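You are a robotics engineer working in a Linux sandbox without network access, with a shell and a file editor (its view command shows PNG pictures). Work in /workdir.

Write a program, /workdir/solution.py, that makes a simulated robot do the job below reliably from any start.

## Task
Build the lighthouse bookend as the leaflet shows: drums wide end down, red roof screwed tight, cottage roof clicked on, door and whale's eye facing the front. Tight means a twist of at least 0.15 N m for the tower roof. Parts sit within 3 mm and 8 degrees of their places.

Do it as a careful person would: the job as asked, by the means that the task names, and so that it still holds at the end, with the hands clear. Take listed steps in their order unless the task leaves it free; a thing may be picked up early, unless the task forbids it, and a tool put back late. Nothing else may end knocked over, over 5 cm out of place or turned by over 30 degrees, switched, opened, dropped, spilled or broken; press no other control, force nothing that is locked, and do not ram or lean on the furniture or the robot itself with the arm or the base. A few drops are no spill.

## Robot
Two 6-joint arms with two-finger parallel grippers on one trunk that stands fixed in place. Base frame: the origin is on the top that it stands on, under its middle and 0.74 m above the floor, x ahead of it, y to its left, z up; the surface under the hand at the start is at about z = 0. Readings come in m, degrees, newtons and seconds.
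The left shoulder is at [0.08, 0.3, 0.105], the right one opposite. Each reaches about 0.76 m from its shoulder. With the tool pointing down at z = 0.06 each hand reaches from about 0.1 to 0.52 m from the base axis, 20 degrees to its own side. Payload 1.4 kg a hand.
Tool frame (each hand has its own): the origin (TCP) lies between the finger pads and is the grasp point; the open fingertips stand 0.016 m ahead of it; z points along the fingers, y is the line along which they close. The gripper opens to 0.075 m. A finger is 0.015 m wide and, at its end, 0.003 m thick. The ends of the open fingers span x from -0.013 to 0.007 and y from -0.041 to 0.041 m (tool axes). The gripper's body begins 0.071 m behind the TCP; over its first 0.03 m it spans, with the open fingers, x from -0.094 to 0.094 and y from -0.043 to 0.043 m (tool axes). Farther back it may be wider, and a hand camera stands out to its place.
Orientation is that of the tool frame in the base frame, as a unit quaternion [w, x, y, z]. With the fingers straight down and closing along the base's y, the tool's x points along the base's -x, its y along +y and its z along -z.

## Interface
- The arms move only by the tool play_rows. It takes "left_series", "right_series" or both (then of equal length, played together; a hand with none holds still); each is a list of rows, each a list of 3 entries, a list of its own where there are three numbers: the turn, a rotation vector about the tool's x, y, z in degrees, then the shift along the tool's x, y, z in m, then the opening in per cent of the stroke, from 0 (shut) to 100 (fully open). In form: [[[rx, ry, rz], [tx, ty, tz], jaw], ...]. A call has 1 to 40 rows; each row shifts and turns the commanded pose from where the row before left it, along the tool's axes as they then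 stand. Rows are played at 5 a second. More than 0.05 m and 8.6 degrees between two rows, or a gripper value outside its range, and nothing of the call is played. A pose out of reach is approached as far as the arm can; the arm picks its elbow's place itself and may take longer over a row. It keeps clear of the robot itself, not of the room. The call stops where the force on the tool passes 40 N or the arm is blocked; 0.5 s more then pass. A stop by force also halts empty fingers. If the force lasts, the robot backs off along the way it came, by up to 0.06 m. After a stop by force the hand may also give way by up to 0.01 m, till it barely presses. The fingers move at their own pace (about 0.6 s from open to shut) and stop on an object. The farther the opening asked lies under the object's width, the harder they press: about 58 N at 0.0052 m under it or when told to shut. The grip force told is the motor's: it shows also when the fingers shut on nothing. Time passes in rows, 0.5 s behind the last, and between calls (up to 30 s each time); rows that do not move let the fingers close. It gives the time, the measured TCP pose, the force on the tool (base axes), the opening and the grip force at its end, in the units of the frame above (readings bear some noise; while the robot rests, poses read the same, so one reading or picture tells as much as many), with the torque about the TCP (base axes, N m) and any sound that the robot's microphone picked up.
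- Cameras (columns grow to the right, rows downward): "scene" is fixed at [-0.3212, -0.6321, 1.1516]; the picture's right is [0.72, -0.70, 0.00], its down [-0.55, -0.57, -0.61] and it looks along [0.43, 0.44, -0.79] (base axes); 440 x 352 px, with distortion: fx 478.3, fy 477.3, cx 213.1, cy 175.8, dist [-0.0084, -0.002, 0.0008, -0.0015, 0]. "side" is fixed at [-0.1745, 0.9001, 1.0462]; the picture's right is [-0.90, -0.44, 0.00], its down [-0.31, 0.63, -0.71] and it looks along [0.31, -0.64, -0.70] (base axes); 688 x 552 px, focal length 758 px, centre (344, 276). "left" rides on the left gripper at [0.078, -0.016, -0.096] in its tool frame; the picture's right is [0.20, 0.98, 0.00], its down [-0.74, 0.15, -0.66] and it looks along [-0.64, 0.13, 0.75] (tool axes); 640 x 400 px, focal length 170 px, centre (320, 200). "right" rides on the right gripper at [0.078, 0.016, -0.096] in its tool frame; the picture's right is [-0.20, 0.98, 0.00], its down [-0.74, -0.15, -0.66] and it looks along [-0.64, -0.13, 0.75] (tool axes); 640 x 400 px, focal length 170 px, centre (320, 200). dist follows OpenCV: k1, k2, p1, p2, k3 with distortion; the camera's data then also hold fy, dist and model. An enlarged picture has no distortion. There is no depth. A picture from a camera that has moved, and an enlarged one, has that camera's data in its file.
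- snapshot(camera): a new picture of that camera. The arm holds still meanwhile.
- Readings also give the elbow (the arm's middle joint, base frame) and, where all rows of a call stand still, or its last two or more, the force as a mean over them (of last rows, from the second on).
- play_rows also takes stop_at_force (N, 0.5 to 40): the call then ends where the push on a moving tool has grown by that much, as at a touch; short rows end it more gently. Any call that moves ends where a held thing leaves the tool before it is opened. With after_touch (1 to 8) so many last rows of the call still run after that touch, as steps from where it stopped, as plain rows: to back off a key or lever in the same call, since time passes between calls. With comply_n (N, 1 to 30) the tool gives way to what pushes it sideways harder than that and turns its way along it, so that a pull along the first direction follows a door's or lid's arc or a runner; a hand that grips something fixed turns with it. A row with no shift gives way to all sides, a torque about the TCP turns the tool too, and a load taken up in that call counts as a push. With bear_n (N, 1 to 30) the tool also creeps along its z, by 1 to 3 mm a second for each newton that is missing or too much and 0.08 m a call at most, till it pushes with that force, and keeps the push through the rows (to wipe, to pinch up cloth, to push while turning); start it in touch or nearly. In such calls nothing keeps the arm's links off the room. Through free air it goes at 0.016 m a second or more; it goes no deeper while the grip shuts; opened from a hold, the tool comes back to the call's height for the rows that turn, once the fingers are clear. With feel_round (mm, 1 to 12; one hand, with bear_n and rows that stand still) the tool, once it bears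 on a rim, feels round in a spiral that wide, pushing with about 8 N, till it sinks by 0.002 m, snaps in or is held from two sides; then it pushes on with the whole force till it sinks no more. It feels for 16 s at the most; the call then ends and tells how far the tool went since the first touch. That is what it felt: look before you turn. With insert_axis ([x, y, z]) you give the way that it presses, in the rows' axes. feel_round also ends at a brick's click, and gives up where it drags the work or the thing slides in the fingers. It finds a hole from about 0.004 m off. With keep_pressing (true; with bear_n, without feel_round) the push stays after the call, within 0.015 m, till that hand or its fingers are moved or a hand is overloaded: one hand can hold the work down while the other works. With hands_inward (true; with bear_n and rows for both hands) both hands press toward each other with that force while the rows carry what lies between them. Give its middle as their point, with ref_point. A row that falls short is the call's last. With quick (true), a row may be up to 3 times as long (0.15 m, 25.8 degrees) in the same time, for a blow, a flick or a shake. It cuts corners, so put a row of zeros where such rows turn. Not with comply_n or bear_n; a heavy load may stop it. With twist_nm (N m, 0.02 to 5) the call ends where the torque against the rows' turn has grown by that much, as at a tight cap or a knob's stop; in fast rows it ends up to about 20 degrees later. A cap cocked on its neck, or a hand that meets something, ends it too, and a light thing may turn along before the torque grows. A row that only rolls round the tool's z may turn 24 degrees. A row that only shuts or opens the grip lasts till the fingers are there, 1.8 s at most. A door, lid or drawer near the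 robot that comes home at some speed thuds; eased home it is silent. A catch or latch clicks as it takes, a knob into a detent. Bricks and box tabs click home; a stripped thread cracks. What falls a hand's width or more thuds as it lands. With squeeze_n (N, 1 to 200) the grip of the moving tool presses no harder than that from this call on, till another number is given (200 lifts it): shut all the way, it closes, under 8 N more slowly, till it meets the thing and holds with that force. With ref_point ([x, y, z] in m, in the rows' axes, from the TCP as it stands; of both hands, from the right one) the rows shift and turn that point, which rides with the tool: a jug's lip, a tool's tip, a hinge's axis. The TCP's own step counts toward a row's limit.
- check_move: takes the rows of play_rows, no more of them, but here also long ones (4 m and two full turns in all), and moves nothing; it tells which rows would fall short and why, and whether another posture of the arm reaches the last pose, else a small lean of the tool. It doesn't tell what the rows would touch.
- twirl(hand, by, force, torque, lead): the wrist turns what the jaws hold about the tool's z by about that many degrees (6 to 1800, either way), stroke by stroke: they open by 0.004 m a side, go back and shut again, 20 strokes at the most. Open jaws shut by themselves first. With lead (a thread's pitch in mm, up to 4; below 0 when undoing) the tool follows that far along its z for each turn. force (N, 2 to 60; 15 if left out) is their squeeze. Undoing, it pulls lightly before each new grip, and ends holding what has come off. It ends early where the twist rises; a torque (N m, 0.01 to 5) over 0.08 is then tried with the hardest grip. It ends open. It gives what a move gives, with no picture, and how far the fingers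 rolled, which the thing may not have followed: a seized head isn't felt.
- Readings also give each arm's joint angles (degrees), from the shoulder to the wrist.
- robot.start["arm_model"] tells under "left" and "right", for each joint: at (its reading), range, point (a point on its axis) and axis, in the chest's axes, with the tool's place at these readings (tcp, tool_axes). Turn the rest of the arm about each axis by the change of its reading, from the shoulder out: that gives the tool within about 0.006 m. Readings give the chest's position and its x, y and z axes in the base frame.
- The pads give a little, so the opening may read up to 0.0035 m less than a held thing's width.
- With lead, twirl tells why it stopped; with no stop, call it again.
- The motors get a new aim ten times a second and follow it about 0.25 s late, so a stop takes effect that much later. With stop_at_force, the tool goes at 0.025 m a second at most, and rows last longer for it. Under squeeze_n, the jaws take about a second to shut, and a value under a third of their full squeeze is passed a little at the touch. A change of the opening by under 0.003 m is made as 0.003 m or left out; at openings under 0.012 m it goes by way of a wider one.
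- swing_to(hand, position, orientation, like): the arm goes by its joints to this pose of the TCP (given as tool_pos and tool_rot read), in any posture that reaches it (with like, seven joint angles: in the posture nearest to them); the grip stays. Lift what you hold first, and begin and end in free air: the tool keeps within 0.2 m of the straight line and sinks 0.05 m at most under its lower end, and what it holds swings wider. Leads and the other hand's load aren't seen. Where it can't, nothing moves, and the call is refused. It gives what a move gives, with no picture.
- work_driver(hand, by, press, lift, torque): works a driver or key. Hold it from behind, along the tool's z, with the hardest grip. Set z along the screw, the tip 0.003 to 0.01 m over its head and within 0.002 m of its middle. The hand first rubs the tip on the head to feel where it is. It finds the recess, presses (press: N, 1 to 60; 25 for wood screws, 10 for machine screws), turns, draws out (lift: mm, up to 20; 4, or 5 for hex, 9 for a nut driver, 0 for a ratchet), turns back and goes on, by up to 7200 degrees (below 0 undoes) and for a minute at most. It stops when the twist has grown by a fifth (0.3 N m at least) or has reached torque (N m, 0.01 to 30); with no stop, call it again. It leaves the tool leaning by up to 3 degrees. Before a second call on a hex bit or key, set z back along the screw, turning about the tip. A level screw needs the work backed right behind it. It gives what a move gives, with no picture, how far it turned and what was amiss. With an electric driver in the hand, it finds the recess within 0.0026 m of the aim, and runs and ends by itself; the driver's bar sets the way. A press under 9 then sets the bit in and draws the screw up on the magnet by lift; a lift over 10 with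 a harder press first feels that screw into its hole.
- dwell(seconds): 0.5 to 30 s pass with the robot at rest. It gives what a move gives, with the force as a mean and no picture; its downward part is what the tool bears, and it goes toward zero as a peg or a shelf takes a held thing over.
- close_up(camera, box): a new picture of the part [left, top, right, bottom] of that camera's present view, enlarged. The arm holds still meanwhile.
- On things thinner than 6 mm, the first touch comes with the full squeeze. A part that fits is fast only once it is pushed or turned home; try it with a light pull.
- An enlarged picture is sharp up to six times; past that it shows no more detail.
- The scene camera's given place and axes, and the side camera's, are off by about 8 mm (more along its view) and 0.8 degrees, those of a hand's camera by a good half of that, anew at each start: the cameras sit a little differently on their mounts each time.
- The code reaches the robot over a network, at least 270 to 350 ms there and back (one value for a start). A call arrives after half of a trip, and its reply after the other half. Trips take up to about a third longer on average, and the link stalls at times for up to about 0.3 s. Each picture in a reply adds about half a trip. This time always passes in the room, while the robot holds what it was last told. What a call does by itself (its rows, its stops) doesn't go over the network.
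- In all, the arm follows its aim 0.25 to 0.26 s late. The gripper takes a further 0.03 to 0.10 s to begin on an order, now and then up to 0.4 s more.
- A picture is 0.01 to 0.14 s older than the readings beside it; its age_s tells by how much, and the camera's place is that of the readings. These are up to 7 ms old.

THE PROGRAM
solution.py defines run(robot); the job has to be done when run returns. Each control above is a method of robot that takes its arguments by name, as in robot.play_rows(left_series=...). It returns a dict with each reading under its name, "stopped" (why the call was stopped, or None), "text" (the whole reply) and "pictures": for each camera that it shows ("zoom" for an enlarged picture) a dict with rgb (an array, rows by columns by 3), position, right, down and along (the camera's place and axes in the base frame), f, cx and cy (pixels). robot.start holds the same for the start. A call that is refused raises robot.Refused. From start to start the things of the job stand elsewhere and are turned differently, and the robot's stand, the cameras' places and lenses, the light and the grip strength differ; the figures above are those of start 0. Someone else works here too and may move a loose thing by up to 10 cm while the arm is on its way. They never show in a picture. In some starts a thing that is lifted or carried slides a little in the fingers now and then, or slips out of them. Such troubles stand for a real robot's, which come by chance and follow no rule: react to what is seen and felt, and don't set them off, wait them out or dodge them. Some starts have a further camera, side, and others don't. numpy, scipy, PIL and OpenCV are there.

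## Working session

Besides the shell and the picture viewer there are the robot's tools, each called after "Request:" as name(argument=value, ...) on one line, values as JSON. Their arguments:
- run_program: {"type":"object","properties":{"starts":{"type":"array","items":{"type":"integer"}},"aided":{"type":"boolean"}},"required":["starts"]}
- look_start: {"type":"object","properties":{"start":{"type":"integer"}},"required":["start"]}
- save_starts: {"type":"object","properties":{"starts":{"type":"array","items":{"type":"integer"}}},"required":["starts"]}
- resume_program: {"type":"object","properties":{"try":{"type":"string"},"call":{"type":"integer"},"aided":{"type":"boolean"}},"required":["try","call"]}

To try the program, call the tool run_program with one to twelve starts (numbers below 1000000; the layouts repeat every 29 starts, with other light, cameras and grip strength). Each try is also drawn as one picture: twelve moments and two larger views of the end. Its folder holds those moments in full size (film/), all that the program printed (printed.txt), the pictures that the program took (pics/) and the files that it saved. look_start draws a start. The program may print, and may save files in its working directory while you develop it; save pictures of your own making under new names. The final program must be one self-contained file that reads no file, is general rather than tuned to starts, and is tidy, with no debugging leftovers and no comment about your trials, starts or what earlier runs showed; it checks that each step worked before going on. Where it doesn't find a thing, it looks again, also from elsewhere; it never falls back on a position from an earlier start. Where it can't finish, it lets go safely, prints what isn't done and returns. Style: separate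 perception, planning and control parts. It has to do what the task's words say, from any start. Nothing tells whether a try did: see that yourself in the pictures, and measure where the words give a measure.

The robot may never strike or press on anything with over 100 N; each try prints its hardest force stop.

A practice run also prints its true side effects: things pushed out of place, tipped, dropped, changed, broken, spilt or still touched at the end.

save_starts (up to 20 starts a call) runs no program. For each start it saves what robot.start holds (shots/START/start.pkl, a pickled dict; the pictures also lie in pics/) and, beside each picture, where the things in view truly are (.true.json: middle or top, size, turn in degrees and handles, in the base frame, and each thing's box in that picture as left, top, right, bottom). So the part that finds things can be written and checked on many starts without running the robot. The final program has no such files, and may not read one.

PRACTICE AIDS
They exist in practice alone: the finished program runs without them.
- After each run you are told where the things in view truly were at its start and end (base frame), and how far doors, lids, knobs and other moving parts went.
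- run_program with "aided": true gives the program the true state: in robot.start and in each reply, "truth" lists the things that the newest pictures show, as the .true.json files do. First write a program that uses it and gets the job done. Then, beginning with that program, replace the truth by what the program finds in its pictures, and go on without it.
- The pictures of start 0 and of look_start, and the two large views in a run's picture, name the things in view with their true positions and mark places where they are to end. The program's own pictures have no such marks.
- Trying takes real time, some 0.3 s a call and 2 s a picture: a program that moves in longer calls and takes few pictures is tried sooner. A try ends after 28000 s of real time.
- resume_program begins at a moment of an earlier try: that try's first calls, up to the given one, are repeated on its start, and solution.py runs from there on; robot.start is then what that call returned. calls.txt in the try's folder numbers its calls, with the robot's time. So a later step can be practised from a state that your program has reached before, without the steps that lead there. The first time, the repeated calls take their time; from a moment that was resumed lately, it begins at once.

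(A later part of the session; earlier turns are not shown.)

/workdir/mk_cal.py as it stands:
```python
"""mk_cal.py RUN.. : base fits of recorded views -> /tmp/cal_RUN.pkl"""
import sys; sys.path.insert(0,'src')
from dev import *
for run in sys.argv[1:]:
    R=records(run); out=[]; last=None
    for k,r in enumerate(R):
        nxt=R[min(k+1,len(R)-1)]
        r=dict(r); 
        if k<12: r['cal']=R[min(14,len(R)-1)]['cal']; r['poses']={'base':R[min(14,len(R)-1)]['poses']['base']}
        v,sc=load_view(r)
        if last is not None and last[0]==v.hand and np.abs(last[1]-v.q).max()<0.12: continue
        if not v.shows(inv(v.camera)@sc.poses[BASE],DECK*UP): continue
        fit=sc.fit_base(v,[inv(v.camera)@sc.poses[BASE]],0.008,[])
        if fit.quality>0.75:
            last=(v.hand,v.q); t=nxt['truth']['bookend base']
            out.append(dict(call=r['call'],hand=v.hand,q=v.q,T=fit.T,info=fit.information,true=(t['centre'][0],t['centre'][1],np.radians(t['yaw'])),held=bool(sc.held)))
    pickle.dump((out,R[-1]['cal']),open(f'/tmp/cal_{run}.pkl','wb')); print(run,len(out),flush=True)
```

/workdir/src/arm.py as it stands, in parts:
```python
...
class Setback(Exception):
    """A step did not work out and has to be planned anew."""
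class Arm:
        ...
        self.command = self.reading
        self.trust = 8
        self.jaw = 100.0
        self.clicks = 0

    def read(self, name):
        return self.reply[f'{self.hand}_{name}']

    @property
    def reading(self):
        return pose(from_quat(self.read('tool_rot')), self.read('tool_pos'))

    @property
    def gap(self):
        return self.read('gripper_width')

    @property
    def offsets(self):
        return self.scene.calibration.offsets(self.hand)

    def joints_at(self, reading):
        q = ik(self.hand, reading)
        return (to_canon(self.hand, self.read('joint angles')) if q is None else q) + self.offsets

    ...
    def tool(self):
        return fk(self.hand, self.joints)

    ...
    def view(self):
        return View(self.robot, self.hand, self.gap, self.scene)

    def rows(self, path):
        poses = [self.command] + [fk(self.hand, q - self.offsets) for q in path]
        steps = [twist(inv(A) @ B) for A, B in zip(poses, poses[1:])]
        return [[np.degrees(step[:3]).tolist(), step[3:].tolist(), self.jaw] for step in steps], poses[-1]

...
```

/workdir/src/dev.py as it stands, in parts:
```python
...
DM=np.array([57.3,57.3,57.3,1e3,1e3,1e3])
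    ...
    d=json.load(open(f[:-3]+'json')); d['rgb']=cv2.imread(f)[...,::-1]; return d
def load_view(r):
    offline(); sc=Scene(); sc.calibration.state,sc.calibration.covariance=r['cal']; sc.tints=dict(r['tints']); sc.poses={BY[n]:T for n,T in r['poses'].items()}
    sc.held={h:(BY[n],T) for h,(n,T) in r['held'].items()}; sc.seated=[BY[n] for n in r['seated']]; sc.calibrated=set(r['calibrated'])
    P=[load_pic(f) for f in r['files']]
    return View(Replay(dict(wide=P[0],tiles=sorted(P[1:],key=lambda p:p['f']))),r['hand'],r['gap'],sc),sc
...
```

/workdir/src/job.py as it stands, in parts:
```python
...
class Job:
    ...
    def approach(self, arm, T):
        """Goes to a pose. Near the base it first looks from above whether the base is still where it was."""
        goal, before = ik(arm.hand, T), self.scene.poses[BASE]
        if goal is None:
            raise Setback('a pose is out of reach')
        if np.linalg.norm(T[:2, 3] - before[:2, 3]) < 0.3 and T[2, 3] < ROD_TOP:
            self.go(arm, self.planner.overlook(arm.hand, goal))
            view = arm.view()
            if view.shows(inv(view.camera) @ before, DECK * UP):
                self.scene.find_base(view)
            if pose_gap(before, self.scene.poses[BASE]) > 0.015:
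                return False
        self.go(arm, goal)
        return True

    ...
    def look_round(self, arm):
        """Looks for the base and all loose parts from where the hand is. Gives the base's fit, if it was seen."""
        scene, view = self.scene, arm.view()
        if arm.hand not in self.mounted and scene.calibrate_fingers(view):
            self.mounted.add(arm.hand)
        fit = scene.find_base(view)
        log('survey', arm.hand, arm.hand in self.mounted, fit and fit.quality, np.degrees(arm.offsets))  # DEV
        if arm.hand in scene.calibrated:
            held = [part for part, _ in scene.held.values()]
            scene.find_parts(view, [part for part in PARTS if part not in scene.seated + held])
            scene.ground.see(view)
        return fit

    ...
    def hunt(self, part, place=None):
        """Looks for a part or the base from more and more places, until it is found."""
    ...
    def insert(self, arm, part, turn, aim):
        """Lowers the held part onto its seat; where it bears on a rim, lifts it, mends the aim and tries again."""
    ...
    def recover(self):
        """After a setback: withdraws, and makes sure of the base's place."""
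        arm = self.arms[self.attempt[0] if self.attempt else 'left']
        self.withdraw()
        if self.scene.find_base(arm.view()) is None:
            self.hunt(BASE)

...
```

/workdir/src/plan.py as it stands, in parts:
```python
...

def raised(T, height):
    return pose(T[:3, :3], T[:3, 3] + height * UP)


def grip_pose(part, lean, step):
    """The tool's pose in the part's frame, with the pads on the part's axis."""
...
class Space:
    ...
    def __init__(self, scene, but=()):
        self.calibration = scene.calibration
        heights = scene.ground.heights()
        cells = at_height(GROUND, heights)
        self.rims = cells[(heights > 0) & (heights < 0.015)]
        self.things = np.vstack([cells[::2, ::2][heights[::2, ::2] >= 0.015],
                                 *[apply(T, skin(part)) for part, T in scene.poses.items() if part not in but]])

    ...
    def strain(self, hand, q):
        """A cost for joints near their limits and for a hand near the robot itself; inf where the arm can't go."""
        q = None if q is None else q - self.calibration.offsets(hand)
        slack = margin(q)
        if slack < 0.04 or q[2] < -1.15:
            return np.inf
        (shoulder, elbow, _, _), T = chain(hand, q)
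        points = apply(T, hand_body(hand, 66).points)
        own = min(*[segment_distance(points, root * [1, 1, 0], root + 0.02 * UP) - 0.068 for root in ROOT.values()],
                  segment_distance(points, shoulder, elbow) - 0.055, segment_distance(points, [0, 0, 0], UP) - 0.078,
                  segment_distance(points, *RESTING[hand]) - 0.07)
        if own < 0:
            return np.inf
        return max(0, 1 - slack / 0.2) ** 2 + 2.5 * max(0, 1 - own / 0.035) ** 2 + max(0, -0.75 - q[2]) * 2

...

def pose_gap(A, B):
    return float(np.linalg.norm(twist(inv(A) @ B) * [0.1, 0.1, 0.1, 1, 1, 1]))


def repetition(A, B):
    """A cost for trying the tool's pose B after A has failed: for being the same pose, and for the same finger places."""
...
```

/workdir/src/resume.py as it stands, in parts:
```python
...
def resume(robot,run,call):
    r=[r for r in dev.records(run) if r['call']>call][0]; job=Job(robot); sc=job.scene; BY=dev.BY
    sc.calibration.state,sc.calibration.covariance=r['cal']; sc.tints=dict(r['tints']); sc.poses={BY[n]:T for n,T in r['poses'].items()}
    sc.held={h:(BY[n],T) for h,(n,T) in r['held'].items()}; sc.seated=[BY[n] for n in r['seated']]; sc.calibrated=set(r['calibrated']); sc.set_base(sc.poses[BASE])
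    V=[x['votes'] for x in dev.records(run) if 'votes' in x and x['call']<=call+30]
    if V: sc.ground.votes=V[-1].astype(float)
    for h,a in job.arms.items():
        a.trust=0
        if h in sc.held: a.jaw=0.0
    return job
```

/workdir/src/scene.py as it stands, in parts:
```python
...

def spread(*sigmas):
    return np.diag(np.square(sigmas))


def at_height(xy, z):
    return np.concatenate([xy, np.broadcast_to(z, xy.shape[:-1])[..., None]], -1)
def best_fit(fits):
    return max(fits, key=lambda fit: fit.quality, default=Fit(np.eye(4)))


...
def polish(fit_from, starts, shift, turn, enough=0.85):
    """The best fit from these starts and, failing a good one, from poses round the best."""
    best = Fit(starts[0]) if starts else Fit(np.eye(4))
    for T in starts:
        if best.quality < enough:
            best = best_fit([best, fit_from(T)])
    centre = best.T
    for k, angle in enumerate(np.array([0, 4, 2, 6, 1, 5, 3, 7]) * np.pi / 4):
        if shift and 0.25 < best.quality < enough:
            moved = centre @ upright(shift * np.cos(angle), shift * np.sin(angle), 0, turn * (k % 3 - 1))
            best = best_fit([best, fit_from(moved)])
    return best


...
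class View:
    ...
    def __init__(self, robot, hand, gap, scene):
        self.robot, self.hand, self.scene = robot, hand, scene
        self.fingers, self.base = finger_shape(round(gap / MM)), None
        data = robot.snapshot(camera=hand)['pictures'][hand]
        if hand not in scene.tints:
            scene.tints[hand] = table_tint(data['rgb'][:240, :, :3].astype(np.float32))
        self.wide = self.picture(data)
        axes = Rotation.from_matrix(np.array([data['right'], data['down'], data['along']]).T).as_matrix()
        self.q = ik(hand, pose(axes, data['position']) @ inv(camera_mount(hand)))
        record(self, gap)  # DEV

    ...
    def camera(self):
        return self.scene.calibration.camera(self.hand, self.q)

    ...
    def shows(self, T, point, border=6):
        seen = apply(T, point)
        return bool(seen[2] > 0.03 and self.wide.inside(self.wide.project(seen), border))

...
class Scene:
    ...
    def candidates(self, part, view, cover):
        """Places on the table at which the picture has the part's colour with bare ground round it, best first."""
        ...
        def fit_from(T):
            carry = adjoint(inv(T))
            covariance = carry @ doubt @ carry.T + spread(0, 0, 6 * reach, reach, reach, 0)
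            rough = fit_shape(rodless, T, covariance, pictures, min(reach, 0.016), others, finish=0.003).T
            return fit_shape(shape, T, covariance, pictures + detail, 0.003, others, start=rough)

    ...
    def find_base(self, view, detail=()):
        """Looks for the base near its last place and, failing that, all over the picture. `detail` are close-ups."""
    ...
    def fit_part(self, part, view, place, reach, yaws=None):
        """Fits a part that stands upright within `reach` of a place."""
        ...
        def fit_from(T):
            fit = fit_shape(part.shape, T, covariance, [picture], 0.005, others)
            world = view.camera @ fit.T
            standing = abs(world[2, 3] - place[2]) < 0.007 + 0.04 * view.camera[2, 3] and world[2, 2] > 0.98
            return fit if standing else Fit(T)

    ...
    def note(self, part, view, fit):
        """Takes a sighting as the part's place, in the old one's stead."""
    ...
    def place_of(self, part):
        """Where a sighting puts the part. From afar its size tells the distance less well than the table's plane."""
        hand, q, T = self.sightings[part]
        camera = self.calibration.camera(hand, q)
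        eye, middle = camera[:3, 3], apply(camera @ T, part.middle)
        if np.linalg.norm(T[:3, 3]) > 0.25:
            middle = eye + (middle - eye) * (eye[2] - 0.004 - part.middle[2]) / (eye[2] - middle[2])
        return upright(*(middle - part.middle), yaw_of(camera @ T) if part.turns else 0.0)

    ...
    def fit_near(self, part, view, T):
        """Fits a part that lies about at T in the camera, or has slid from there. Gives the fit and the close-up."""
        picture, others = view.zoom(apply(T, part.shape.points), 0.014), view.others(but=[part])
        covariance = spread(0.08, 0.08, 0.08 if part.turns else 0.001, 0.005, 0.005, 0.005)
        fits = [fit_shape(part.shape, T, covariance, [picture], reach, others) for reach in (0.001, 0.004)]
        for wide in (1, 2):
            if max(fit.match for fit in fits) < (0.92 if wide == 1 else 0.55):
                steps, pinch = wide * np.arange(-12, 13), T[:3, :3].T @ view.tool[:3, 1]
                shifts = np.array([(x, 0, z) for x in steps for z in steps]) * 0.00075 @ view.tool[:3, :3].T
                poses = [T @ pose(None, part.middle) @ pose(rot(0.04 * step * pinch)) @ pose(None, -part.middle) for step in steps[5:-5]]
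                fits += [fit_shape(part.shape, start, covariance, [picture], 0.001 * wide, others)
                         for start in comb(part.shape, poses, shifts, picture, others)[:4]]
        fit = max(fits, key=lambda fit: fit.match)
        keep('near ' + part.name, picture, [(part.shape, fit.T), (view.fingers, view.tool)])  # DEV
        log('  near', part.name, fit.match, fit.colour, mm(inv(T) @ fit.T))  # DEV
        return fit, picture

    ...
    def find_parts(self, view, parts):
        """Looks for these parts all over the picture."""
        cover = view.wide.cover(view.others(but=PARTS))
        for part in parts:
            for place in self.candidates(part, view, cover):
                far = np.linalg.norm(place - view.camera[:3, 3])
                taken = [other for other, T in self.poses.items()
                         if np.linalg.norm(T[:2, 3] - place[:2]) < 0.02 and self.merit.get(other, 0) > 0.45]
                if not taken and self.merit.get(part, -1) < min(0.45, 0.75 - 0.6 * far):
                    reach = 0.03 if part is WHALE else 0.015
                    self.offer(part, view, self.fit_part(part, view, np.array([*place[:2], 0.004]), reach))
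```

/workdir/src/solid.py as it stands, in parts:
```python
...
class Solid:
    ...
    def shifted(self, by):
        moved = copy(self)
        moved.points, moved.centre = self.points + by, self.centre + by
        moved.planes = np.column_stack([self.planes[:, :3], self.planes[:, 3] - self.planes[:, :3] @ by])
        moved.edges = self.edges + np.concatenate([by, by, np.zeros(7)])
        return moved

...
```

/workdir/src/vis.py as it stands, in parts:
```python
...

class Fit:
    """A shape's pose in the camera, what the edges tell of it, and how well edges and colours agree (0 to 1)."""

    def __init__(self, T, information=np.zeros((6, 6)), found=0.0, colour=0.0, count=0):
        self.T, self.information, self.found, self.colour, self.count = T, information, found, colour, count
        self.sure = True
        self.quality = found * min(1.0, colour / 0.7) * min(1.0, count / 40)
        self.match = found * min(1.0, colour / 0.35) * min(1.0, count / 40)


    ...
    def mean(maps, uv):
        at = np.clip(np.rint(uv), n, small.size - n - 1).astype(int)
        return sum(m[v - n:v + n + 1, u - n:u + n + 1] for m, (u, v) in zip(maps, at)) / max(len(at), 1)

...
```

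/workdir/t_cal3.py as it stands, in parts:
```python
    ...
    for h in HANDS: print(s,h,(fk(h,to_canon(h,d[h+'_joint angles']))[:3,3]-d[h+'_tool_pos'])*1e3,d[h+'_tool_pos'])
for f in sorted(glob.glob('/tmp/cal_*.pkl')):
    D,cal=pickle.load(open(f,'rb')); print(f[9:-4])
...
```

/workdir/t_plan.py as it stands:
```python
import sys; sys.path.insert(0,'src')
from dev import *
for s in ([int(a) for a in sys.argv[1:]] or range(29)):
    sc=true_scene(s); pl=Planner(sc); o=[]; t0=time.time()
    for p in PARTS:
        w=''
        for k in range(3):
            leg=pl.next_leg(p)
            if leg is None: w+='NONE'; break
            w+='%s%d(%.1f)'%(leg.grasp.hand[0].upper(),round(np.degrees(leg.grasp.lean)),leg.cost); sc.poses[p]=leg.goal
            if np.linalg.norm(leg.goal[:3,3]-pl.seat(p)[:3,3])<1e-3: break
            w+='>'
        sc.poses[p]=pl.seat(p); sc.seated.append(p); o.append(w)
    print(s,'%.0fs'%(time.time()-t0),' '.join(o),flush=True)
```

```bash
cd /workdir && cp -r src /tmp/src_bak5
cat > src/kin.py <<'E'
import numpy as np
from scipy.spatial.transform import Rotation

UP = np.array([0.0, 0.0, 1.0])


def unit(v):
    v = np.asarray(v, float)
    return v / np.linalg.norm(v, axis=-1, keepdims=True)


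def rot(vector):
    return Rotation.from_rotvec(vector).as_matrix()


def rotvec(R):
    return Rotation.from_matrix(R).as_rotvec()


def rot_x(angle):
    c, s = np.cos(angle), np.sin(angle)
    return np.array([[1.0, 0, 0], [0, c, -s], [0, s, c]])


def rot_y(angle):
    c, s = np.cos(angle), np.sin(angle)
    return np.array([[c, 0, s], [0, 1.0, 0], [-s, 0, c]])


def rot_z(angle):
    c, s = np.cos(angle), np.sin(angle)
    return np.array([[c, -s, 0], [s, c, 0], [0, 0, 1.0]])


def pose(R=None, p=(0, 0, 0)):
    T = np.eye(4)
    if R is not None:
        T[:3, :3] = R
    T[:3, 3] = p
    return T


def upright(x, y, z, yaw):
    return pose(rot_z(yaw), [x, y, z])


def yaw_of(T):
    return float(np.arctan2(T[1, 0], T[0, 0]))


def moved(T, by):
    return pose(T[:3, :3], T[:3, 3] + by)


def raised(T, height):
    return moved(T, height * UP)


def inv(T):
    return pose(T[:3, :3].T, -T[:3, :3].T @ T[:3, 3])


def apply(T, points):
    return np.asarray(points) @ T[:3, :3].T + T[:3, 3]


def twist(T):
    """A pose as six numbers: its turn and its shift."""
    return np.concatenate([rotvec(T[:3, :3]), T[:3, 3]])


def nudge(T, change):
    return T @ pose(rot(change[:3]), change[3:])


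def pose_gap(A, B):
    """How far two poses are apart, a radian counting as 0.1 m."""
    return float(np.linalg.norm(twist(inv(A) @ B) * [0.1, 0.1, 0.1, 1, 1, 1]))


def adjoint(T):
    """Carries a small motion (turn, shift) from the frame T into the frame that T is given in."""
    R, p = T[:3, :3], T[:3, 3]
    return np.block([[R, np.zeros((3, 3))], [np.cross(p, R.T).T, R]])


# A posture is six angles: turntable, shoulder, elbow, wrist pitch, wrist yaw and roll.
HANDS = ('left', 'right')
ROOT = {'left': np.array([0.06, 0.3, 0.105]), 'right': np.array([0.06, -0.3, 0.105])}
SHOULDER, UPPER_ARM, FOREARM, WRIST, TOOL = np.array([[0.02, 0, 0], [0, 0, 0.264], [0.245, 0, 0.06], [0.074, 0, 0],
                                                      [0.1663, 0, -0.044]])
TOOL_AXES = rot_y(np.pi / 2)
STRAIGHT = -np.arctan2(FOREARM[0], FOREARM[2])
LOWEST = np.array([*np.radians([-148, -88]), STRAIGHT, *np.radians([-88, -88, -118])])
HIGHEST = np.radians([148, 118, 85, 88, 88, 118])


def tool_rot(heading, lean):
    """Fingers down, leaning by `lean` towards `heading`, the camera on the far side from it."""
    return rot_z(heading) @ rot_y(np.pi - lean)


def chain(hand, q):
    """The places of the shoulder, the elbow and the two wrist joints, and the tool's pose."""
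    R, places = np.eye(3), [ROOT[hand]]
    for turn, angle, link in zip((rot_z, rot_y, rot_y, rot_y), q, (SHOULDER, UPPER_ARM, FOREARM, WRIST)):
        R = R @ turn(angle)
        places.append(places[-1] + R @ link)
    R = R @ rot_z(q[4]) @ rot_x(q[5])
    return places[1:], pose(R @ TOOL_AXES, places[-1] + R @ TOOL)


def fk(hand, q):
    return chain(hand, q)[1]


def ik(hand, T):
    """The posture for a pose of the tool. Out of reach, its elbow is bent back beyond straight."""
    R = T[:3, :3] @ TOOL_AXES.T
    x, y, z = T[:3, 3] - R @ TOOL - ROOT[hand]
    azimuth = np.arctan2(y, x)
    M = rot_z(-azimuth) @ R
    pitch = np.arctan2(-M[2, 0], M[0, 0])
    out, up = np.hypot(x, y) - SHOULDER[0] - WRIST[0] * np.cos(pitch), z + WRIST[0] * np.sin(pitch)
    upper, fore = UPPER_ARM[2], np.hypot(FOREARM[0], FOREARM[2])
    cosine = (out ** 2 + up ** 2 - upper ** 2 - fore ** 2) / (2 * upper * fore)
    bend = np.arccos(max(cosine, -1)) if cosine <= 1 else -np.arccosh(cosine)
    shoulder = np.arctan2(out, up) - np.arctan2(fore * np.sin(bend), upper + fore * np.cos(bend))
    return np.array([azimuth, shoulder, bend + STRAIGHT, pitch - shoulder - bend - STRAIGHT,
                     np.arcsin(np.clip(M[1, 0], -1, 1)), np.arctan2(-M[1, 2], M[1, 1])])


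def margin(q):
    """How far a posture is from the nearest joint limit."""
    return float(np.minimum(q - LOWEST, HIGHEST - q).min())


def camera_mount(hand):
    side = 1 if hand == 'left' else -1
    axes = [[0.2028 * side, -0.7385, -0.643], [0.9792, 0.153 * side, 0.1331 * side], [0, -0.6566, 0.7542]]
    return pose(Rotation.from_matrix(axes).as_matrix(), [0.078, -0.016 * side, -0.0957])
E
cat > src/calib.py <<'E'
from vis import *


class Calibration:
    """A Kalman filter over each arm's errors (joint offsets, a shift, the camera's mount) and the place of the base.

    The readings are true to a few millimetres in the middle of the work space, so most of the shift follows from the offsets.
    """

    OWN = {'left': slice(0, 15), 'right': slice(15, 30)}
    MIDDLE = ik('left', pose(tool_rot(0, 0), [0.34, 0.3, 0.06]))
    SLACK = spread(*[0.0055] * 3, *[0.002] * 3)

    def __init__(self):
        arm = [0.02, 0.02, 0.025, 0.05, 0.035, 0.04] + [0.0035] * 3 + [0.006] * 3 + [0.005] * 3
        self.state, self.covariance = np.zeros(33), spread(*arm, *arm, 1.0, 1.0, 1.0)

    def errors(self, hand, state=None):
        offsets, shift, mount = np.split((self.state if state is None else state)[self.OWN[hand]], [6, 9])
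        return offsets, shift + (fk(hand, self.MIDDLE) - fk(hand, self.MIDDLE + offsets))[:3, 3], mount

    def posture(self, hand, reading, state=None):
        """The true posture in which the tool's pose reads so."""
        offsets, shift, _ = self.errors(hand, state)
        return ik(hand, moved(reading, shift)) + offsets

    def readings(self, hand, postures):
        """What the tool's pose reads in these true postures."""
        offsets, shift, _ = self.errors(hand)
        return [moved(fk(hand, q - offsets), -shift) for q in postures]

    def mount(self, hand, state=None):
        return nudge(camera_mount(hand), self.errors(hand, state)[2])

    def camera(self, hand, reading, state=None):
        return fk(hand, self.posture(hand, reading, state)) @ self.mount(hand, state)

    def base(self, state=None):
        x, y, yaw = (self.state if state is None else state)[30:]
        return upright(x, y, 0.0, yaw)

    def put_base(self, T):
        """Forgets the base's place, and takes it to be roughly this."""
        self.state[30:] = T[0, 3], T[1, 3], yaw_of(T)
        self.covariance[30:], self.covariance[:, 30:] = 0.0, 0.0
        self.covariance[30:, 30:] = spread(0.1, 0.1, 0.8)

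    def slope(self, predict, state):
        here = inv(predict(state))
        return np.array([twist(here @ predict(state + 1e-5 * e)) / 1e-5 for e in np.eye(len(state))]).T

    def doubt(self, hand, reading):
        """Covariance of the camera's pose, in its own axes."""
        H = self.slope(lambda state: self.camera(hand, reading, state), self.state)
        return H @ self.covariance @ H.T + self.SLACK

    def absorb(self, predict, fit, slack):
        """Takes in one fitted pose, unless it is at odds with the rest. Tells whether it did."""
        carry = adjoint(inv(fit.T))
        noise = np.linalg.inv(fit.information / 4 + np.eye(6)) + carry @ slack @ carry.T
        state = self.state
        for _ in range(3):
            H = self.slope(predict, state)
            surprise = twist(inv(predict(state)) @ fit.T) + H @ (state - self.state)
            weight = np.linalg.inv(H @ self.covariance @ H.T + noise)
            gain = self.covariance @ H.T @ weight
            state = self.state + gain @ surprise
        if surprise @ weight @ surprise > 45:
            return False
        self.state, self.covariance = state, self.covariance - gain @ H @ self.covariance
        self.covariance = (self.covariance + self.covariance.T) / 2
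        return True

    def see_base(self, hand, reading, fit):
        return self.absorb(lambda state: inv(self.camera(hand, reading, state)) @ self.base(state), fit, self.SLACK)

    def see_fingers(self, hand, fit):
        return self.absorb(lambda state: inv(self.mount(hand, state)), fit, spread(*[0.002] * 3, *[0.0007] * 3))
E
python - <<'E'
import re
def sub(f,a,b,n=1):
    s=open(f).read(); assert a in s,(f,a); open(f,'w').write(s.replace(a,b) if n==0 else s.replace(a,b,n))
sub('src/vis.py','class Fit:','def spread(*sigmas):\n    return np.diag(np.square(sigmas))\n\n\nclass Fit:')
f='src/scene.py'
sub(f,'def spread(*sigmas):\n    return np.diag(np.square(sigmas))\n\n\n','')
sub(f,"self.q = ik(hand, pose(axes, data['position']) @ inv(camera_mount(hand)))","self.reading = pose(axes, data['position']) @ inv(camera_mount(hand))")
sub(f,'self.hand, self.q)','self.hand, self.reading)')
sub(f,'view.q','view.reading',0)
sub(f,"hand, q, T = self.sightings[part]\n        camera = self.calibration.camera(hand, q)","hand, reading, T = self.sightings[part]\n        camera = self.calibration.camera(hand, reading)")
sub(f,"            moved = centre @ upright(shift * np.cos(angle), shift * np.sin(angle), 0, turn * (k % 3 - 1))\n            best = best_fit([best, fit_from(moved)])",
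 "            start = centre @ upright(shift * np.cos(angle), shift * np.sin(angle), 0, turn * (k % 3 - 1))\n            best = best_fit([best, fit_from(start)])")
f='src/solid.py'
s=open(f).read(); a=s.index('        moved = copy(self)'); b=s.index('return moved')+12; open(f,'w').write(s[:a]+s[a:b].replace('moved','twin')+s[b:])
f='src/plan.py'
sub(f,'def raised(T, height):\n    return pose(T[:3, :3], T[:3, 3] + height * UP)\n\n\n','')
sub(f,'def pose_gap(A, B):\n    return float(np.linalg.norm(twist(inv(A) @ B) * [0.1, 0.1, 0.1, 1, 1, 1]))\n\n\n','')
sub(f,"        self.calibration = scene.calibration\n","        self.errors = {hand: scene.calibration.errors(hand) for hand in HANDS}\n")
sub(f,"""        q = None if q is None else q - self.calibration.offsets(hand)
        slack = margin(q)
        if slack < 0.04 or q[2] < -1.15:
            return np.inf
""","""        if margin(q) < 0.04:
            return np.inf
        offsets, shift, _ = self.errors[hand]
        read = ik(hand, moved(fk(hand, q - offsets), -shift))
        slack, bend = min(margin(q), margin(read)), min(q[2], read[2])
        if slack < 0.04 or bend < -1.15:
            return np.inf
""")
sub(f,"max(0, -0.75 - q[2]) * 2","max(0, -0.75 - bend) * 2")
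f='src/arm.py'
sub(f,"        return pose(from_quat(self.read('tool_rot')), self.read('tool_pos'))","        return pose(Rotation.from_quat(np.roll(self.read('tool_rot'), -1)).as_matrix(), self.read('tool_pos'))")
sub(f,"""    @property
    def offsets(self):
        return self.scene.calibration.offsets(self.hand)

    def joints_at(self, reading):
        q = ik(self.hand, reading)
        return (to_canon(self.hand, self.read('joint angles')) if q is None else q) + self.offsets
""","""    def joints_at(self, reading):
        return self.scene.calibration.posture(self.hand, reading)
""")
sub(f,"[fk(self.hand, q - self.offsets) for q in path]","self.scene.calibration.readings(self.hand, path)")
f='src/job.py'
sub(f,"if goal is None:\n            raise Setback('a pose is out of reach')","if margin(goal) < 0:\n            raise Setback('a pose is out of reach')")
sub(f,"np.degrees(arm.offsets))","np.degrees(scene.calibration.errors(arm.hand)[0]), scene.calibration.errors(arm.hand)[1] * 1e3)")
f='src/dev.py'
sub(f,"sc.calibration.state,sc.calibration.covariance=r['cal']","set_cal(sc,r['cal'])")
sub(f,"def load_view(r):","""def set_cal(sc,cal):
    st,C=cal; c=sc.calibration
    if len(st)==27:
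        idx=np.r_[0:6,9:15,15:21,24:30,30:33]; c.state[idx]=st; c.covariance[:]=np.eye(33)*1e-8; c.covariance[np.ix_(idx,idx)]=C
        for h in HANDS: c.state[c.OWN[h]][6:9]-=c.errors(h)[1]
    else: c.state,c.covariance=st,C
def load_view(r):""")
sub('src/resume.py',"sc.calibration.state,sc.calibration.covariance=r['cal']","dev.set_cal(sc,r['cal'])")
E
grep -n "\.q\b\|offsets" src/*.py | grep -v "^src/calib\|^src/vis"
cat > t_cal.py <<'E'
"""replays recorded base fits through the Kalman filter"""
import sys; sys.path.insert(0,'src')
from dev import *
for f in sorted(glob.glob('/tmp/cal_*.pkl')):
    D,cal=pickle.load(open(f,'rb')); c=Calibration(); out=[]; rej=0
    for k,h in enumerate(HANDS):
        c.state[15*k+9:15*k+15]=cal[0][12*k+6:12*k+12]; c.covariance[15*k+9:15*k+15,15*k+9:15*k+15]=cal[1][12*k+6:12*k+12,12*k+6:12*k+12]
    E=[]
    for i,d in enumerate(D):
        R=fk(d['hand'],d['q']); fit=Fit(d['T'],d['info'])
        if i==0: c.put_base(c.camera(d['hand'],R)@d['T'])
        if i>10: E.append(twist(inv(c.camera(d['hand'],R))@c.base()@inv(d['T'])))
        rej+=not c.see_base(d['hand'],R,fit)
        if i in (4,9,len(D)-1): out.append(((c.base()[:2,3]-d['true'][:2])*1e3).round(0))
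    print(f[9:-4],rej,*out,'pred rms',np.sqrt(np.square(E).mean(0))*DM,np.degrees(c.errors('left')[0]).round(1),(c.errors('left')[1]*1e3).round(0))
E
python t_cal.py
```

```text
src/plan.py:121:        offsets, shift, _ = self.errors[hand]
src/plan.py:122:        read = ik(hand, moved(fk(hand, q - offsets), -shift))
024_start0 0 [ 2. -2.] [ 2. -0.] [ 0. -1.] pred rms [0.18 0.19 0.21 1.26 1.04 1.09] [-0.1  0.7 -0.5  0.7  1.1  1.1] [-0. -4. -1.]
024_start27 0 [-1. -1.] [-1. -0.] [-1.  1.] pred rms [0.14 0.16 0.18 1.07 1.01 0.81] [-0.  -0.5 -0.6  0.3  0.4 -2.9] [-2.  2. -4.]
026_start1 0 [ 1. -3.] [-0. -2.] [ 1. -1.] pred rms [0.17 0.2  0.3  1.39 1.41 1.02] [-0.5  1.  -1.3  1.5  0.7 -2.5] [-0.  1. -2.]
026_start2 0 [0. 0.] [ 0. -0.] [-11.   1.] pred rms [0.3  0.3  0.26 0.99 0.59 0.85] [-0.5  1.1 -1.6  4.5  1.2  0. ] [ 3. -1. -7.]
026_start3 0 [-4.  2.] [-3.  3.] [-6.  4.] pred rms [0.2  0.33 0.22 0.79 0.53 2.93] [ 0.9  1.2 -2.4  7.2 -1.2 -1.2] [ 13.   2. -10.]
026_start32 0 [-4.  3.] [-3.  3.] [-7.  4.] pred rms [0.23 0.31 0.27 1.35 1.39 2.57] [ 0.7  0.8 -1.8  7.  -1.  -0.9] [13.  3. -8.]
026_start40 0 [2. 0.] [0. 1.] [1. 1.] pred rms [0.15 0.23 0.16 1.2  1.27 1.02] [-0.4 -0.3 -0.   1.2  0.9 -1.6] [ 4.  2. -2.]
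```

```bash
cd /workdir && cat t_held.py; ls /tmp/held_*; W=170 ./lg 026_start2 0 200 | head -50
```

```text
import sys; sys.path.insert(0,'src')
from dev import *
import importlib, scene as S
offline()
class V:
    def __init__(s,d):
        s.d=d; s.tool=d['tool']; s.fingers=finger_shape(round(d['gap']/MM)); s.pic=Picture(*d['pic'])
    def zoom(s,*a): return s.pic
    def others(s,but=(),near=None): return [(s.fingers,s.tool)]+[(BY[n].shape,T) for n,T in s.d['others'] if BY[n] not in but]
def evaluate(est,only=None,show=3.0,files=None):
    E={}; ims=[]
    for f in files or sorted(glob.glob('/tmp/held_*.pkl')):
        for d in pickle.load(open(f,'rb')):
            part=BY[d['part']]
            if only and part.name not in only: continue
            v=V(d); T=d['T'] if d['first'] else v.tool@g
            fit=est(part,v,T); g=inv(v.tool)@fit.T; W=d['cam']@fit.T
            mid=(part.shape.points.min(0)+part.shape.points.max(0))/2
            tilt=np.degrees(np.arccos(min(1,W[2,2]))); et=abs(tilt-d['true']['tilt']); ep=np.linalg.norm(apply(W,mid)-d['true']['centre'])*1e3 if d['based'] else 0
            E.setdefault(part.name,[]).append((et,ep))
            if et>show or ep>show+.3:
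                print(d['run'],d['call'],part.name,'found %.2f col %.2f'%(fit.found,fit.colour),'tilt %.1f true %d'%(tilt,d['true']['tilt']),'pos %.1f'%ep)
                ims.append(draw(v.pic,[(part.shape,fit.T)],1,[(v.fingers,v.tool)]))
    for n,e in E.items(): e=np.array(e); print(n,len(e),'tilt rms %.2f max %.1f pos rms %.2f max %.1f'%(np.sqrt((e[:,0]**2).mean()),e[:,0].max(),np.sqrt((e[:,1]**2).mean()),e[:,1].max()))
    if ims: sheet(ims[:9],'/tmp/m.png',3)
if __name__=='__main__':
    sc=Scene(); evaluate(lambda p,v,T: sc.fit_near(p,v,T)[0],sys.argv[1:] or None)
/tmp/held_024_start0.pkl
/tmp/held_024_start11.pkl
/tmp/held_024_start27.pkl
/tmp/held_024_start3.pkl
/tmp/held_026_start1.pkl
/tmp/held_026_start2.pkl
/tmp/held_026_start3.pkl
/tmp/held_026_start32.pkl
/tmp/held_026_start40.pkl
/tmp/held_026_start58.pkl
 8 16.3 base put anew False
 8 16.3 survey left True 0.84 [-0. 0.5 0.79 1.84 1.53 0.67]
 27 34.8 survey left True 0.82 [-0. 0.45 0.74 1.88 1.52 0.57]
 35 43.8 survey left True None [-0. 0.45 0.74 1.88 1.52 0.57]
 44 53.1 survey left True 0.98 [0.01 0.17 0.73 2.56 1.06 0.24]
 52 64.6 survey left True None [0.01 0.17 0.73 2.56 1.06 0.24]
 64 77.8 survey right True 0.96 [-0.47 0.08 0.79 1.16 0.28 0.97]
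 72 89.4 survey right True 0.90 [-0.4 0.06 0.82 1.11 0.29 0.99]
 78 97.2 survey right True None [-0.4 0.06 0.82 1.11 0.29 0.99]
 83 102.9 survey right True 0.88 [ 0.36 -0.07 0.93 1.45 0.6 2.42]
 86 109.6 survey right True None [ 0.36 -0.07 0.93 1.45 0.6 2.42]
 87 112.9 found [0.75 0.49 0.74 0.75 0.63 0.6 0.62 0.48 0.55 0.56 0.69] 1
 87 112.9 PICK whale right 5 0 1.53
 91 115.9 look whale 0.90 True [-1.3 -0.7 0.3 deg | -5.3 -4.4 4.7 mm] true [0.225, -0.445, 0.027] -82.0
 95 119.1 look whale 0.92 True [-1.4 -0.4 -0.1 deg | 0.3 -0.7 0.1 mm] true [0.225, -0.445, 0.027] -82.0
 98 124.8 at part 0.49 [-0.2 -0.2 -0.1 deg | 0.0 0.1 -0.5 mm] [-2.9 0.9 0.4]
 99 126.9 gripped 11.40 26.60 [-0.2 -0.0 0.0 deg | -0.3 -0.3 0.6 mm]
 102 129.2 near whale 0.88 0.86 [0.4 -3.5 -0.1 deg | 1.4 -0.4 -2.6 mm]
 102 129.2 PUT 0.89
 110 142.2 near whale 0.89 0.88 [-0.1 0.0 0.1 deg | -0.0 -0.0 -0.1 mm]
 110 142.2 aim 0.99 [-0.7 0.2 -0.1 deg | -0.3 -3.0 36.7 mm] entry 12 T [0.211, -0.022, 0.067] 79.0
 113 145.5 near whale 0.91 0.83 [-0.1 0.1 -0.1 deg | -0.1 -0.2 0.0 mm]
 113 145.5 aim 0.99 [-0.7 -0.0 -0.2 deg | -0.4 -1.9 21.7 mm] entry 12 T [0.21, -0.022, 0.052] 79.0
 118 154.3 near whale 0.98 0.77 [0.2 0.3 0.1 deg | -0.3 0.1 0.1 mm]
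 118 154.3 aim 0.98 [-0.1 0.4 -0.1 deg | -0.1 0.2 2.1 mm] entry 12 T [0.208, -0.021, 0.033] 79.0
 120 159.3 pressed 8 [1.6 3.6 8. ]
 123 160.6 near whale 0.96 0.74 [0.0 0.1 -0.0 deg | -0.1 -0.0 0.0 mm]
 123 160.6 aim 0.96 [-0.1 0.4 -0.1 deg | -0.1 0.2 1.0 mm] entry 12 T [0.208, -0.021, 0.031] 79.0
 127 165.0 near whale 0.90 0.89 [0.3 0.3 0.0 deg | 0.2 0.3 0.5 mm]
 127 165.0 SEAT whale 0.94 0.90 [0.3 0.3 0.0 deg | 0.2 0.3 0.5 mm] true [0.208, -0.021, 0.031] 80.0
 127 165.0 HUNT cottage [ 0.2 -0.32 0. ]
 131 170.4 survey right True 0.92 [0.52 0.23 0.93 1.51 0.18 2.63]
 135 176.5 survey right True None [0.52 0.23 0.93 1.51 0.18 2.63]
 139 181.6 survey right True None [0.52 0.23 0.93 1.51 0.18 2.63]
 143 190.3 survey right True 0.79 [0.48 0.21 0.91 1.51 0.23 2.59]
 149 203.4 survey left True 0.91 [0.51 0.11 0.72 2.7 1.05 0.74]
 153 209.7 survey left True 0.89 [0.53 0.11 0.71 2.69 1.07 0.77]
 159 214.8 survey left True None [0.53 0.11 0.71 2.69 1.07 0.77]
 163 221.7 survey left True 0.96 [0.65 0.15 0.69 2.73 0.88 0.77]
 167 228.3 survey left True None [0.65 0.15 0.69 2.73 0.88 0.77]
 171 234.8 survey right True 0.93 [0.51 0.19 0.9 1.53 0.23 2.54]
 175 241.0 survey right True 0.86 [0.52 0.14 0.94 1.47 0.21 2.53]
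 179 246.1 survey right True None [0.52 0.14 0.94 1.47 0.21 2.53]
 183 251.4 survey right True 0.78 [0.62 0.11 0.93 1.57 0.27 2.7 ]
 187 258.0 survey right True None [0.62 0.11 0.93 1.57 0.27 2.7 ]
 187 258.0 SETBACK the cottage is nowhere to be seen
 189 258.0 HUNT base None
 193 265.5 survey left True 0.92 [0.58 0.12 0.71 2.77 0.94 0.77]
 193 265.5 HUNT cottage [ 0.2 -0.32 0. ]
 199 277.0 survey right True 0.87 [0.63 0.14 0.87 1.61 0.28 2.7 ]
```

```bash
cd /workdir && cat > ed.py <<'E'
def sub(f,a,b,n=1):
    f='/workdir/src/'+f if '/' not in f else f
    s=open(f).read(); assert a in s,(f,a[:60]); open(f,'w').write(s.replace(a,b) if n==0 else s.replace(a,b,n))
def cut(f,a,b,new=''):
    """replace from the start of a up to the start of b"""
    f='/workdir/src/'+f if '/' not in f else f
    s=open(f).read(); i=s.index(a); j=s.index(b,i+1) if b else len(s); open(f,'w').write(s[:i]+new+s[j:])
E
python - <<'E'
from ed import *
sub('scene.py',"fit = max(fits, key=lambda fit: fit.match)","fit = max(fits, key=lambda fit: fit.match - 3 * pose_gap(T, fit.T))")
sub('scene.py',"""        for part in parts:
            for place in self.candidates(part, view, cover):""","""        for part in parts:
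            if part in self.unsure and part in self.poses and view.shows(inv(view.camera) @ self.poses[part], part.middle):
                fit = self.fit_part(part, view, self.poses[part][:3, 3], 0.015)
                if fit.sure and fit.quality > 0.6:
                    self.note(part, view, fit)
            for place in self.candidates(part, view, cover):""")
sub('job.py',"""        if self.scene.find_base(arm.view()) is None:
            self.hunt(BASE)""","""        view = arm.view()
        if view.shows(inv(view.camera) @ self.scene.poses[BASE], DECK * UP) and self.scene.find_base(view) is None:
            self.hunt(BASE)""")
E
(timeout 550 python t_held.py whale > /tmp/o1 2>&1 & timeout 550 python t_plan.py > /tmp/o2 2>&1; wait); cat /tmp/o1; tail -32 /tmp/o2 | cut -c1-220
```

```text
024_start11 149 whale found 0.88 col 0.92 tilt 14.8 true 15 pos 3.9
024_start27 103 whale found 0.86 col 0.88 tilt 3.4 true 4 pos 9.2
026_start1 66 whale found 0.93 col 0.84 tilt 1.5 true 1 pos 4.6
026_start40 122 whale found 0.89 col 0.93 tilt 16.3 true 16 pos 4.3
whale 102 tilt rms 0.53 max 1.6 pos rms 1.74 max 9.2
0 6s R10(1.5) R10(1.1) R10(0.8) L-10(5.1)>R20(0.1) L35(0.2) L35(0.2) R25(0.1) L35(0.2) L35(0.2) L35(0.2) L35(0.2)
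1 3s R15(1.9) R25(1.7) R15(1.3) R20(0.0) L25(0.1) L25(0.1) R25(0.1) L25(0.1) L25(0.1) L25(0.1) L25(0.1)
2 7s R5(1.4) R-10(2.0) R30(1.6) R20(0.1) L30(0.2) L30(0.2) R25(0.1) L30(0.2) R20(0.1) L30(0.2) L30(0.2)
3 6s L15(1.5) L0(1.0) L5(0.8) L-25(2.8) L20(0.0) L20(0.0) L20(0.1) L20(0.0) L20(0.0) L20(0.0) L20(0.0)
4 4s R5(1.5) R0(0.9) R15(0.8) R-20(1.2) L25(0.1) L25(0.1) L25(0.1) L25(0.1) R35(0.2) L25(0.1) L25(0.1)
5 4s R5(1.4) R5(1.0) R20(0.9) L20(0.0) L20(0.0) L20(0.0) L20(0.0) L20(0.0) L35(0.2) L20(0.0) L20(0.0)
6 4s R20(1.3) R15(0.9) R15(0.9) R25(0.1) L35(0.2) L35(0.2) R25(0.1) L35(0.2) L35(0.2) L35(0.2) L35(0.2)
7 6s R-20(2.3) R15(1.3) R15(0.9) R25(0.1) L30(0.1) L30(0.1) R25(0.1) L30(0.1) R20(0.0) L30(0.1) L25(0.1)
8 5s L0(2.1) L5(0.8) L5(0.8) L20(0.0) L20(0.0) L20(0.0) L20(0.1) L20(0.0) L30(0.1) L20(0.0) L20(0.0)
9 3s R5(1.5) R-5(1.0) R0(0.9) R20(0.0) L25(0.1) L25(0.1) L25(0.1) L25(0.1) R20(0.1) L25(0.1) L25(0.1)
10 8s L10(1.5) L-10(2.2) R10(2.2)>L15(1.0) L20(0.4) L25(0.5) L25(0.5) L25(0.4) L25(0.2) L30(0.2) L30(0.1) L25(0.1)
11 7s R20(2.8)>L20(1.3) L5(0.8) R5(0.8) L-30(5.0) L20(0.0) L20(0.0) L20(0.0) L20(0.0) L20(0.1) L20(0.0) L20(0.0)
12 3s L10(1.5) L10(0.9) L10(0.8) L20(0.0) L20(0.0) L20(0.0) L20(0.0) L20(0.0) L20(0.0) L20(0.0) L20(0.0)
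13 3s R20(1.3) R25(0.8) R15(0.9) L25(0.1) L30(0.1) L25(0.1) L25(0.1) L25(0.1) L25(0.1) L25(0.1) L25(0.1)
14 3s L10(1.4) L25(1.0) L5(0.9) L20(0.1) L20(0.0) L20(0.0) L20(0.0) L20(0.0) L20(0.0) L20(0.0) L20(0.0)
15 3s R-10(1.6) R20(1.1) R5(0.8) R40(0.3) L30(0.1) L30(0.1) R25(0.1) L30(0.1) L30(0.1) L30(0.1) L30(0.1)
16 3s L10(1.4) L10(1.0) L5(0.9) L20(0.0) L20(0.0) L20(0.0) L20(0.0) L20(0.0) L30(0.1) L20(0.0) L20(0.0)
17 4s R0(1.7) R5(0.8) R5(0.8) R20(0.2) L40(0.7) R30(0.1) R20(0.0) R40(0.2) R20(0.0) R30(0.1) L40(0.2)
18 5s R10(2.5)>L20(1.3) L5(0.9) L5(0.9) L25(0.1) L20(0.0) L20(0.0) L20(0.0) L20(0.0) L20(0.0) L20(0.0) L20(0.0)
19 4s R-15(1.9) R15(1.0) R5(0.8) L20(0.1) L25(0.1) L25(0.1) L25(0.1) L20(0.2) R20(0.0) L25(0.1) L20(0.0)
20 3s L5(1.4) L5(0.9) L5(0.8) L15(0.2) L20(0.0) L20(0.0) L20(0.0) L20(0.0) L20(0.1) L20(0.0) L20(0.0)
21 3s R5(1.5) R20(0.9) R5(0.8) R25(0.1) L30(0.1) L30(0.1) L25(0.1) L25(0.1) L25(0.4) L25(0.1) L25(0.1)
22 4s R5(1.4) R5(0.8) R5(0.9) R40(2.0) R30(0.1) R20(0.0) R20(0.0) R25(0.1) R20(0.1) R20(0.0) R30(0.1)
23 3s R5(1.5) R20(0.8) R15(0.9) L20(0.1) L20(0.1) L20(0.1) L20(0.0) L20(0.0) L20(0.5) L20(0.0) L20(0.0)
24 3s R20(1.3) R20(1.0) R5(0.8) R20(0.0) L30(0.1) L30(0.1) R25(0.1) L30(0.1) L30(0.1) L30(0.1) L30(0.1)
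25 3s L0(1.5) L0(0.9) L5(0.8) L20(0.1) L20(0.0) L20(0.0) L20(0.0) L20(0.0) L20(0.0) L20(0.0) L20(0.0)
26 3s L10(1.5) L-5(0.9) L5(0.8) L20(1.9) L20(0.0) L20(0.0) L20(0.0) L20(0.0) L20(0.0) L20(0.0) L20(0.0)
27 13s R30(4.2)>L-20(2.8) L-25(2.0) L5(2.4) L20(0.1) L25(0.1) L25(0.1) L25(0.1) L25(0.1) L20(0.1) L25(0.1) L20(0.1)
28 3s L10(1.4) L-5(1.0) L5(0.9) L20(0.0) L25(0.1) L25(0.1) L20(0.1) L20(0.1) L20(0.0) L20(0.1) L20(0.0)
```

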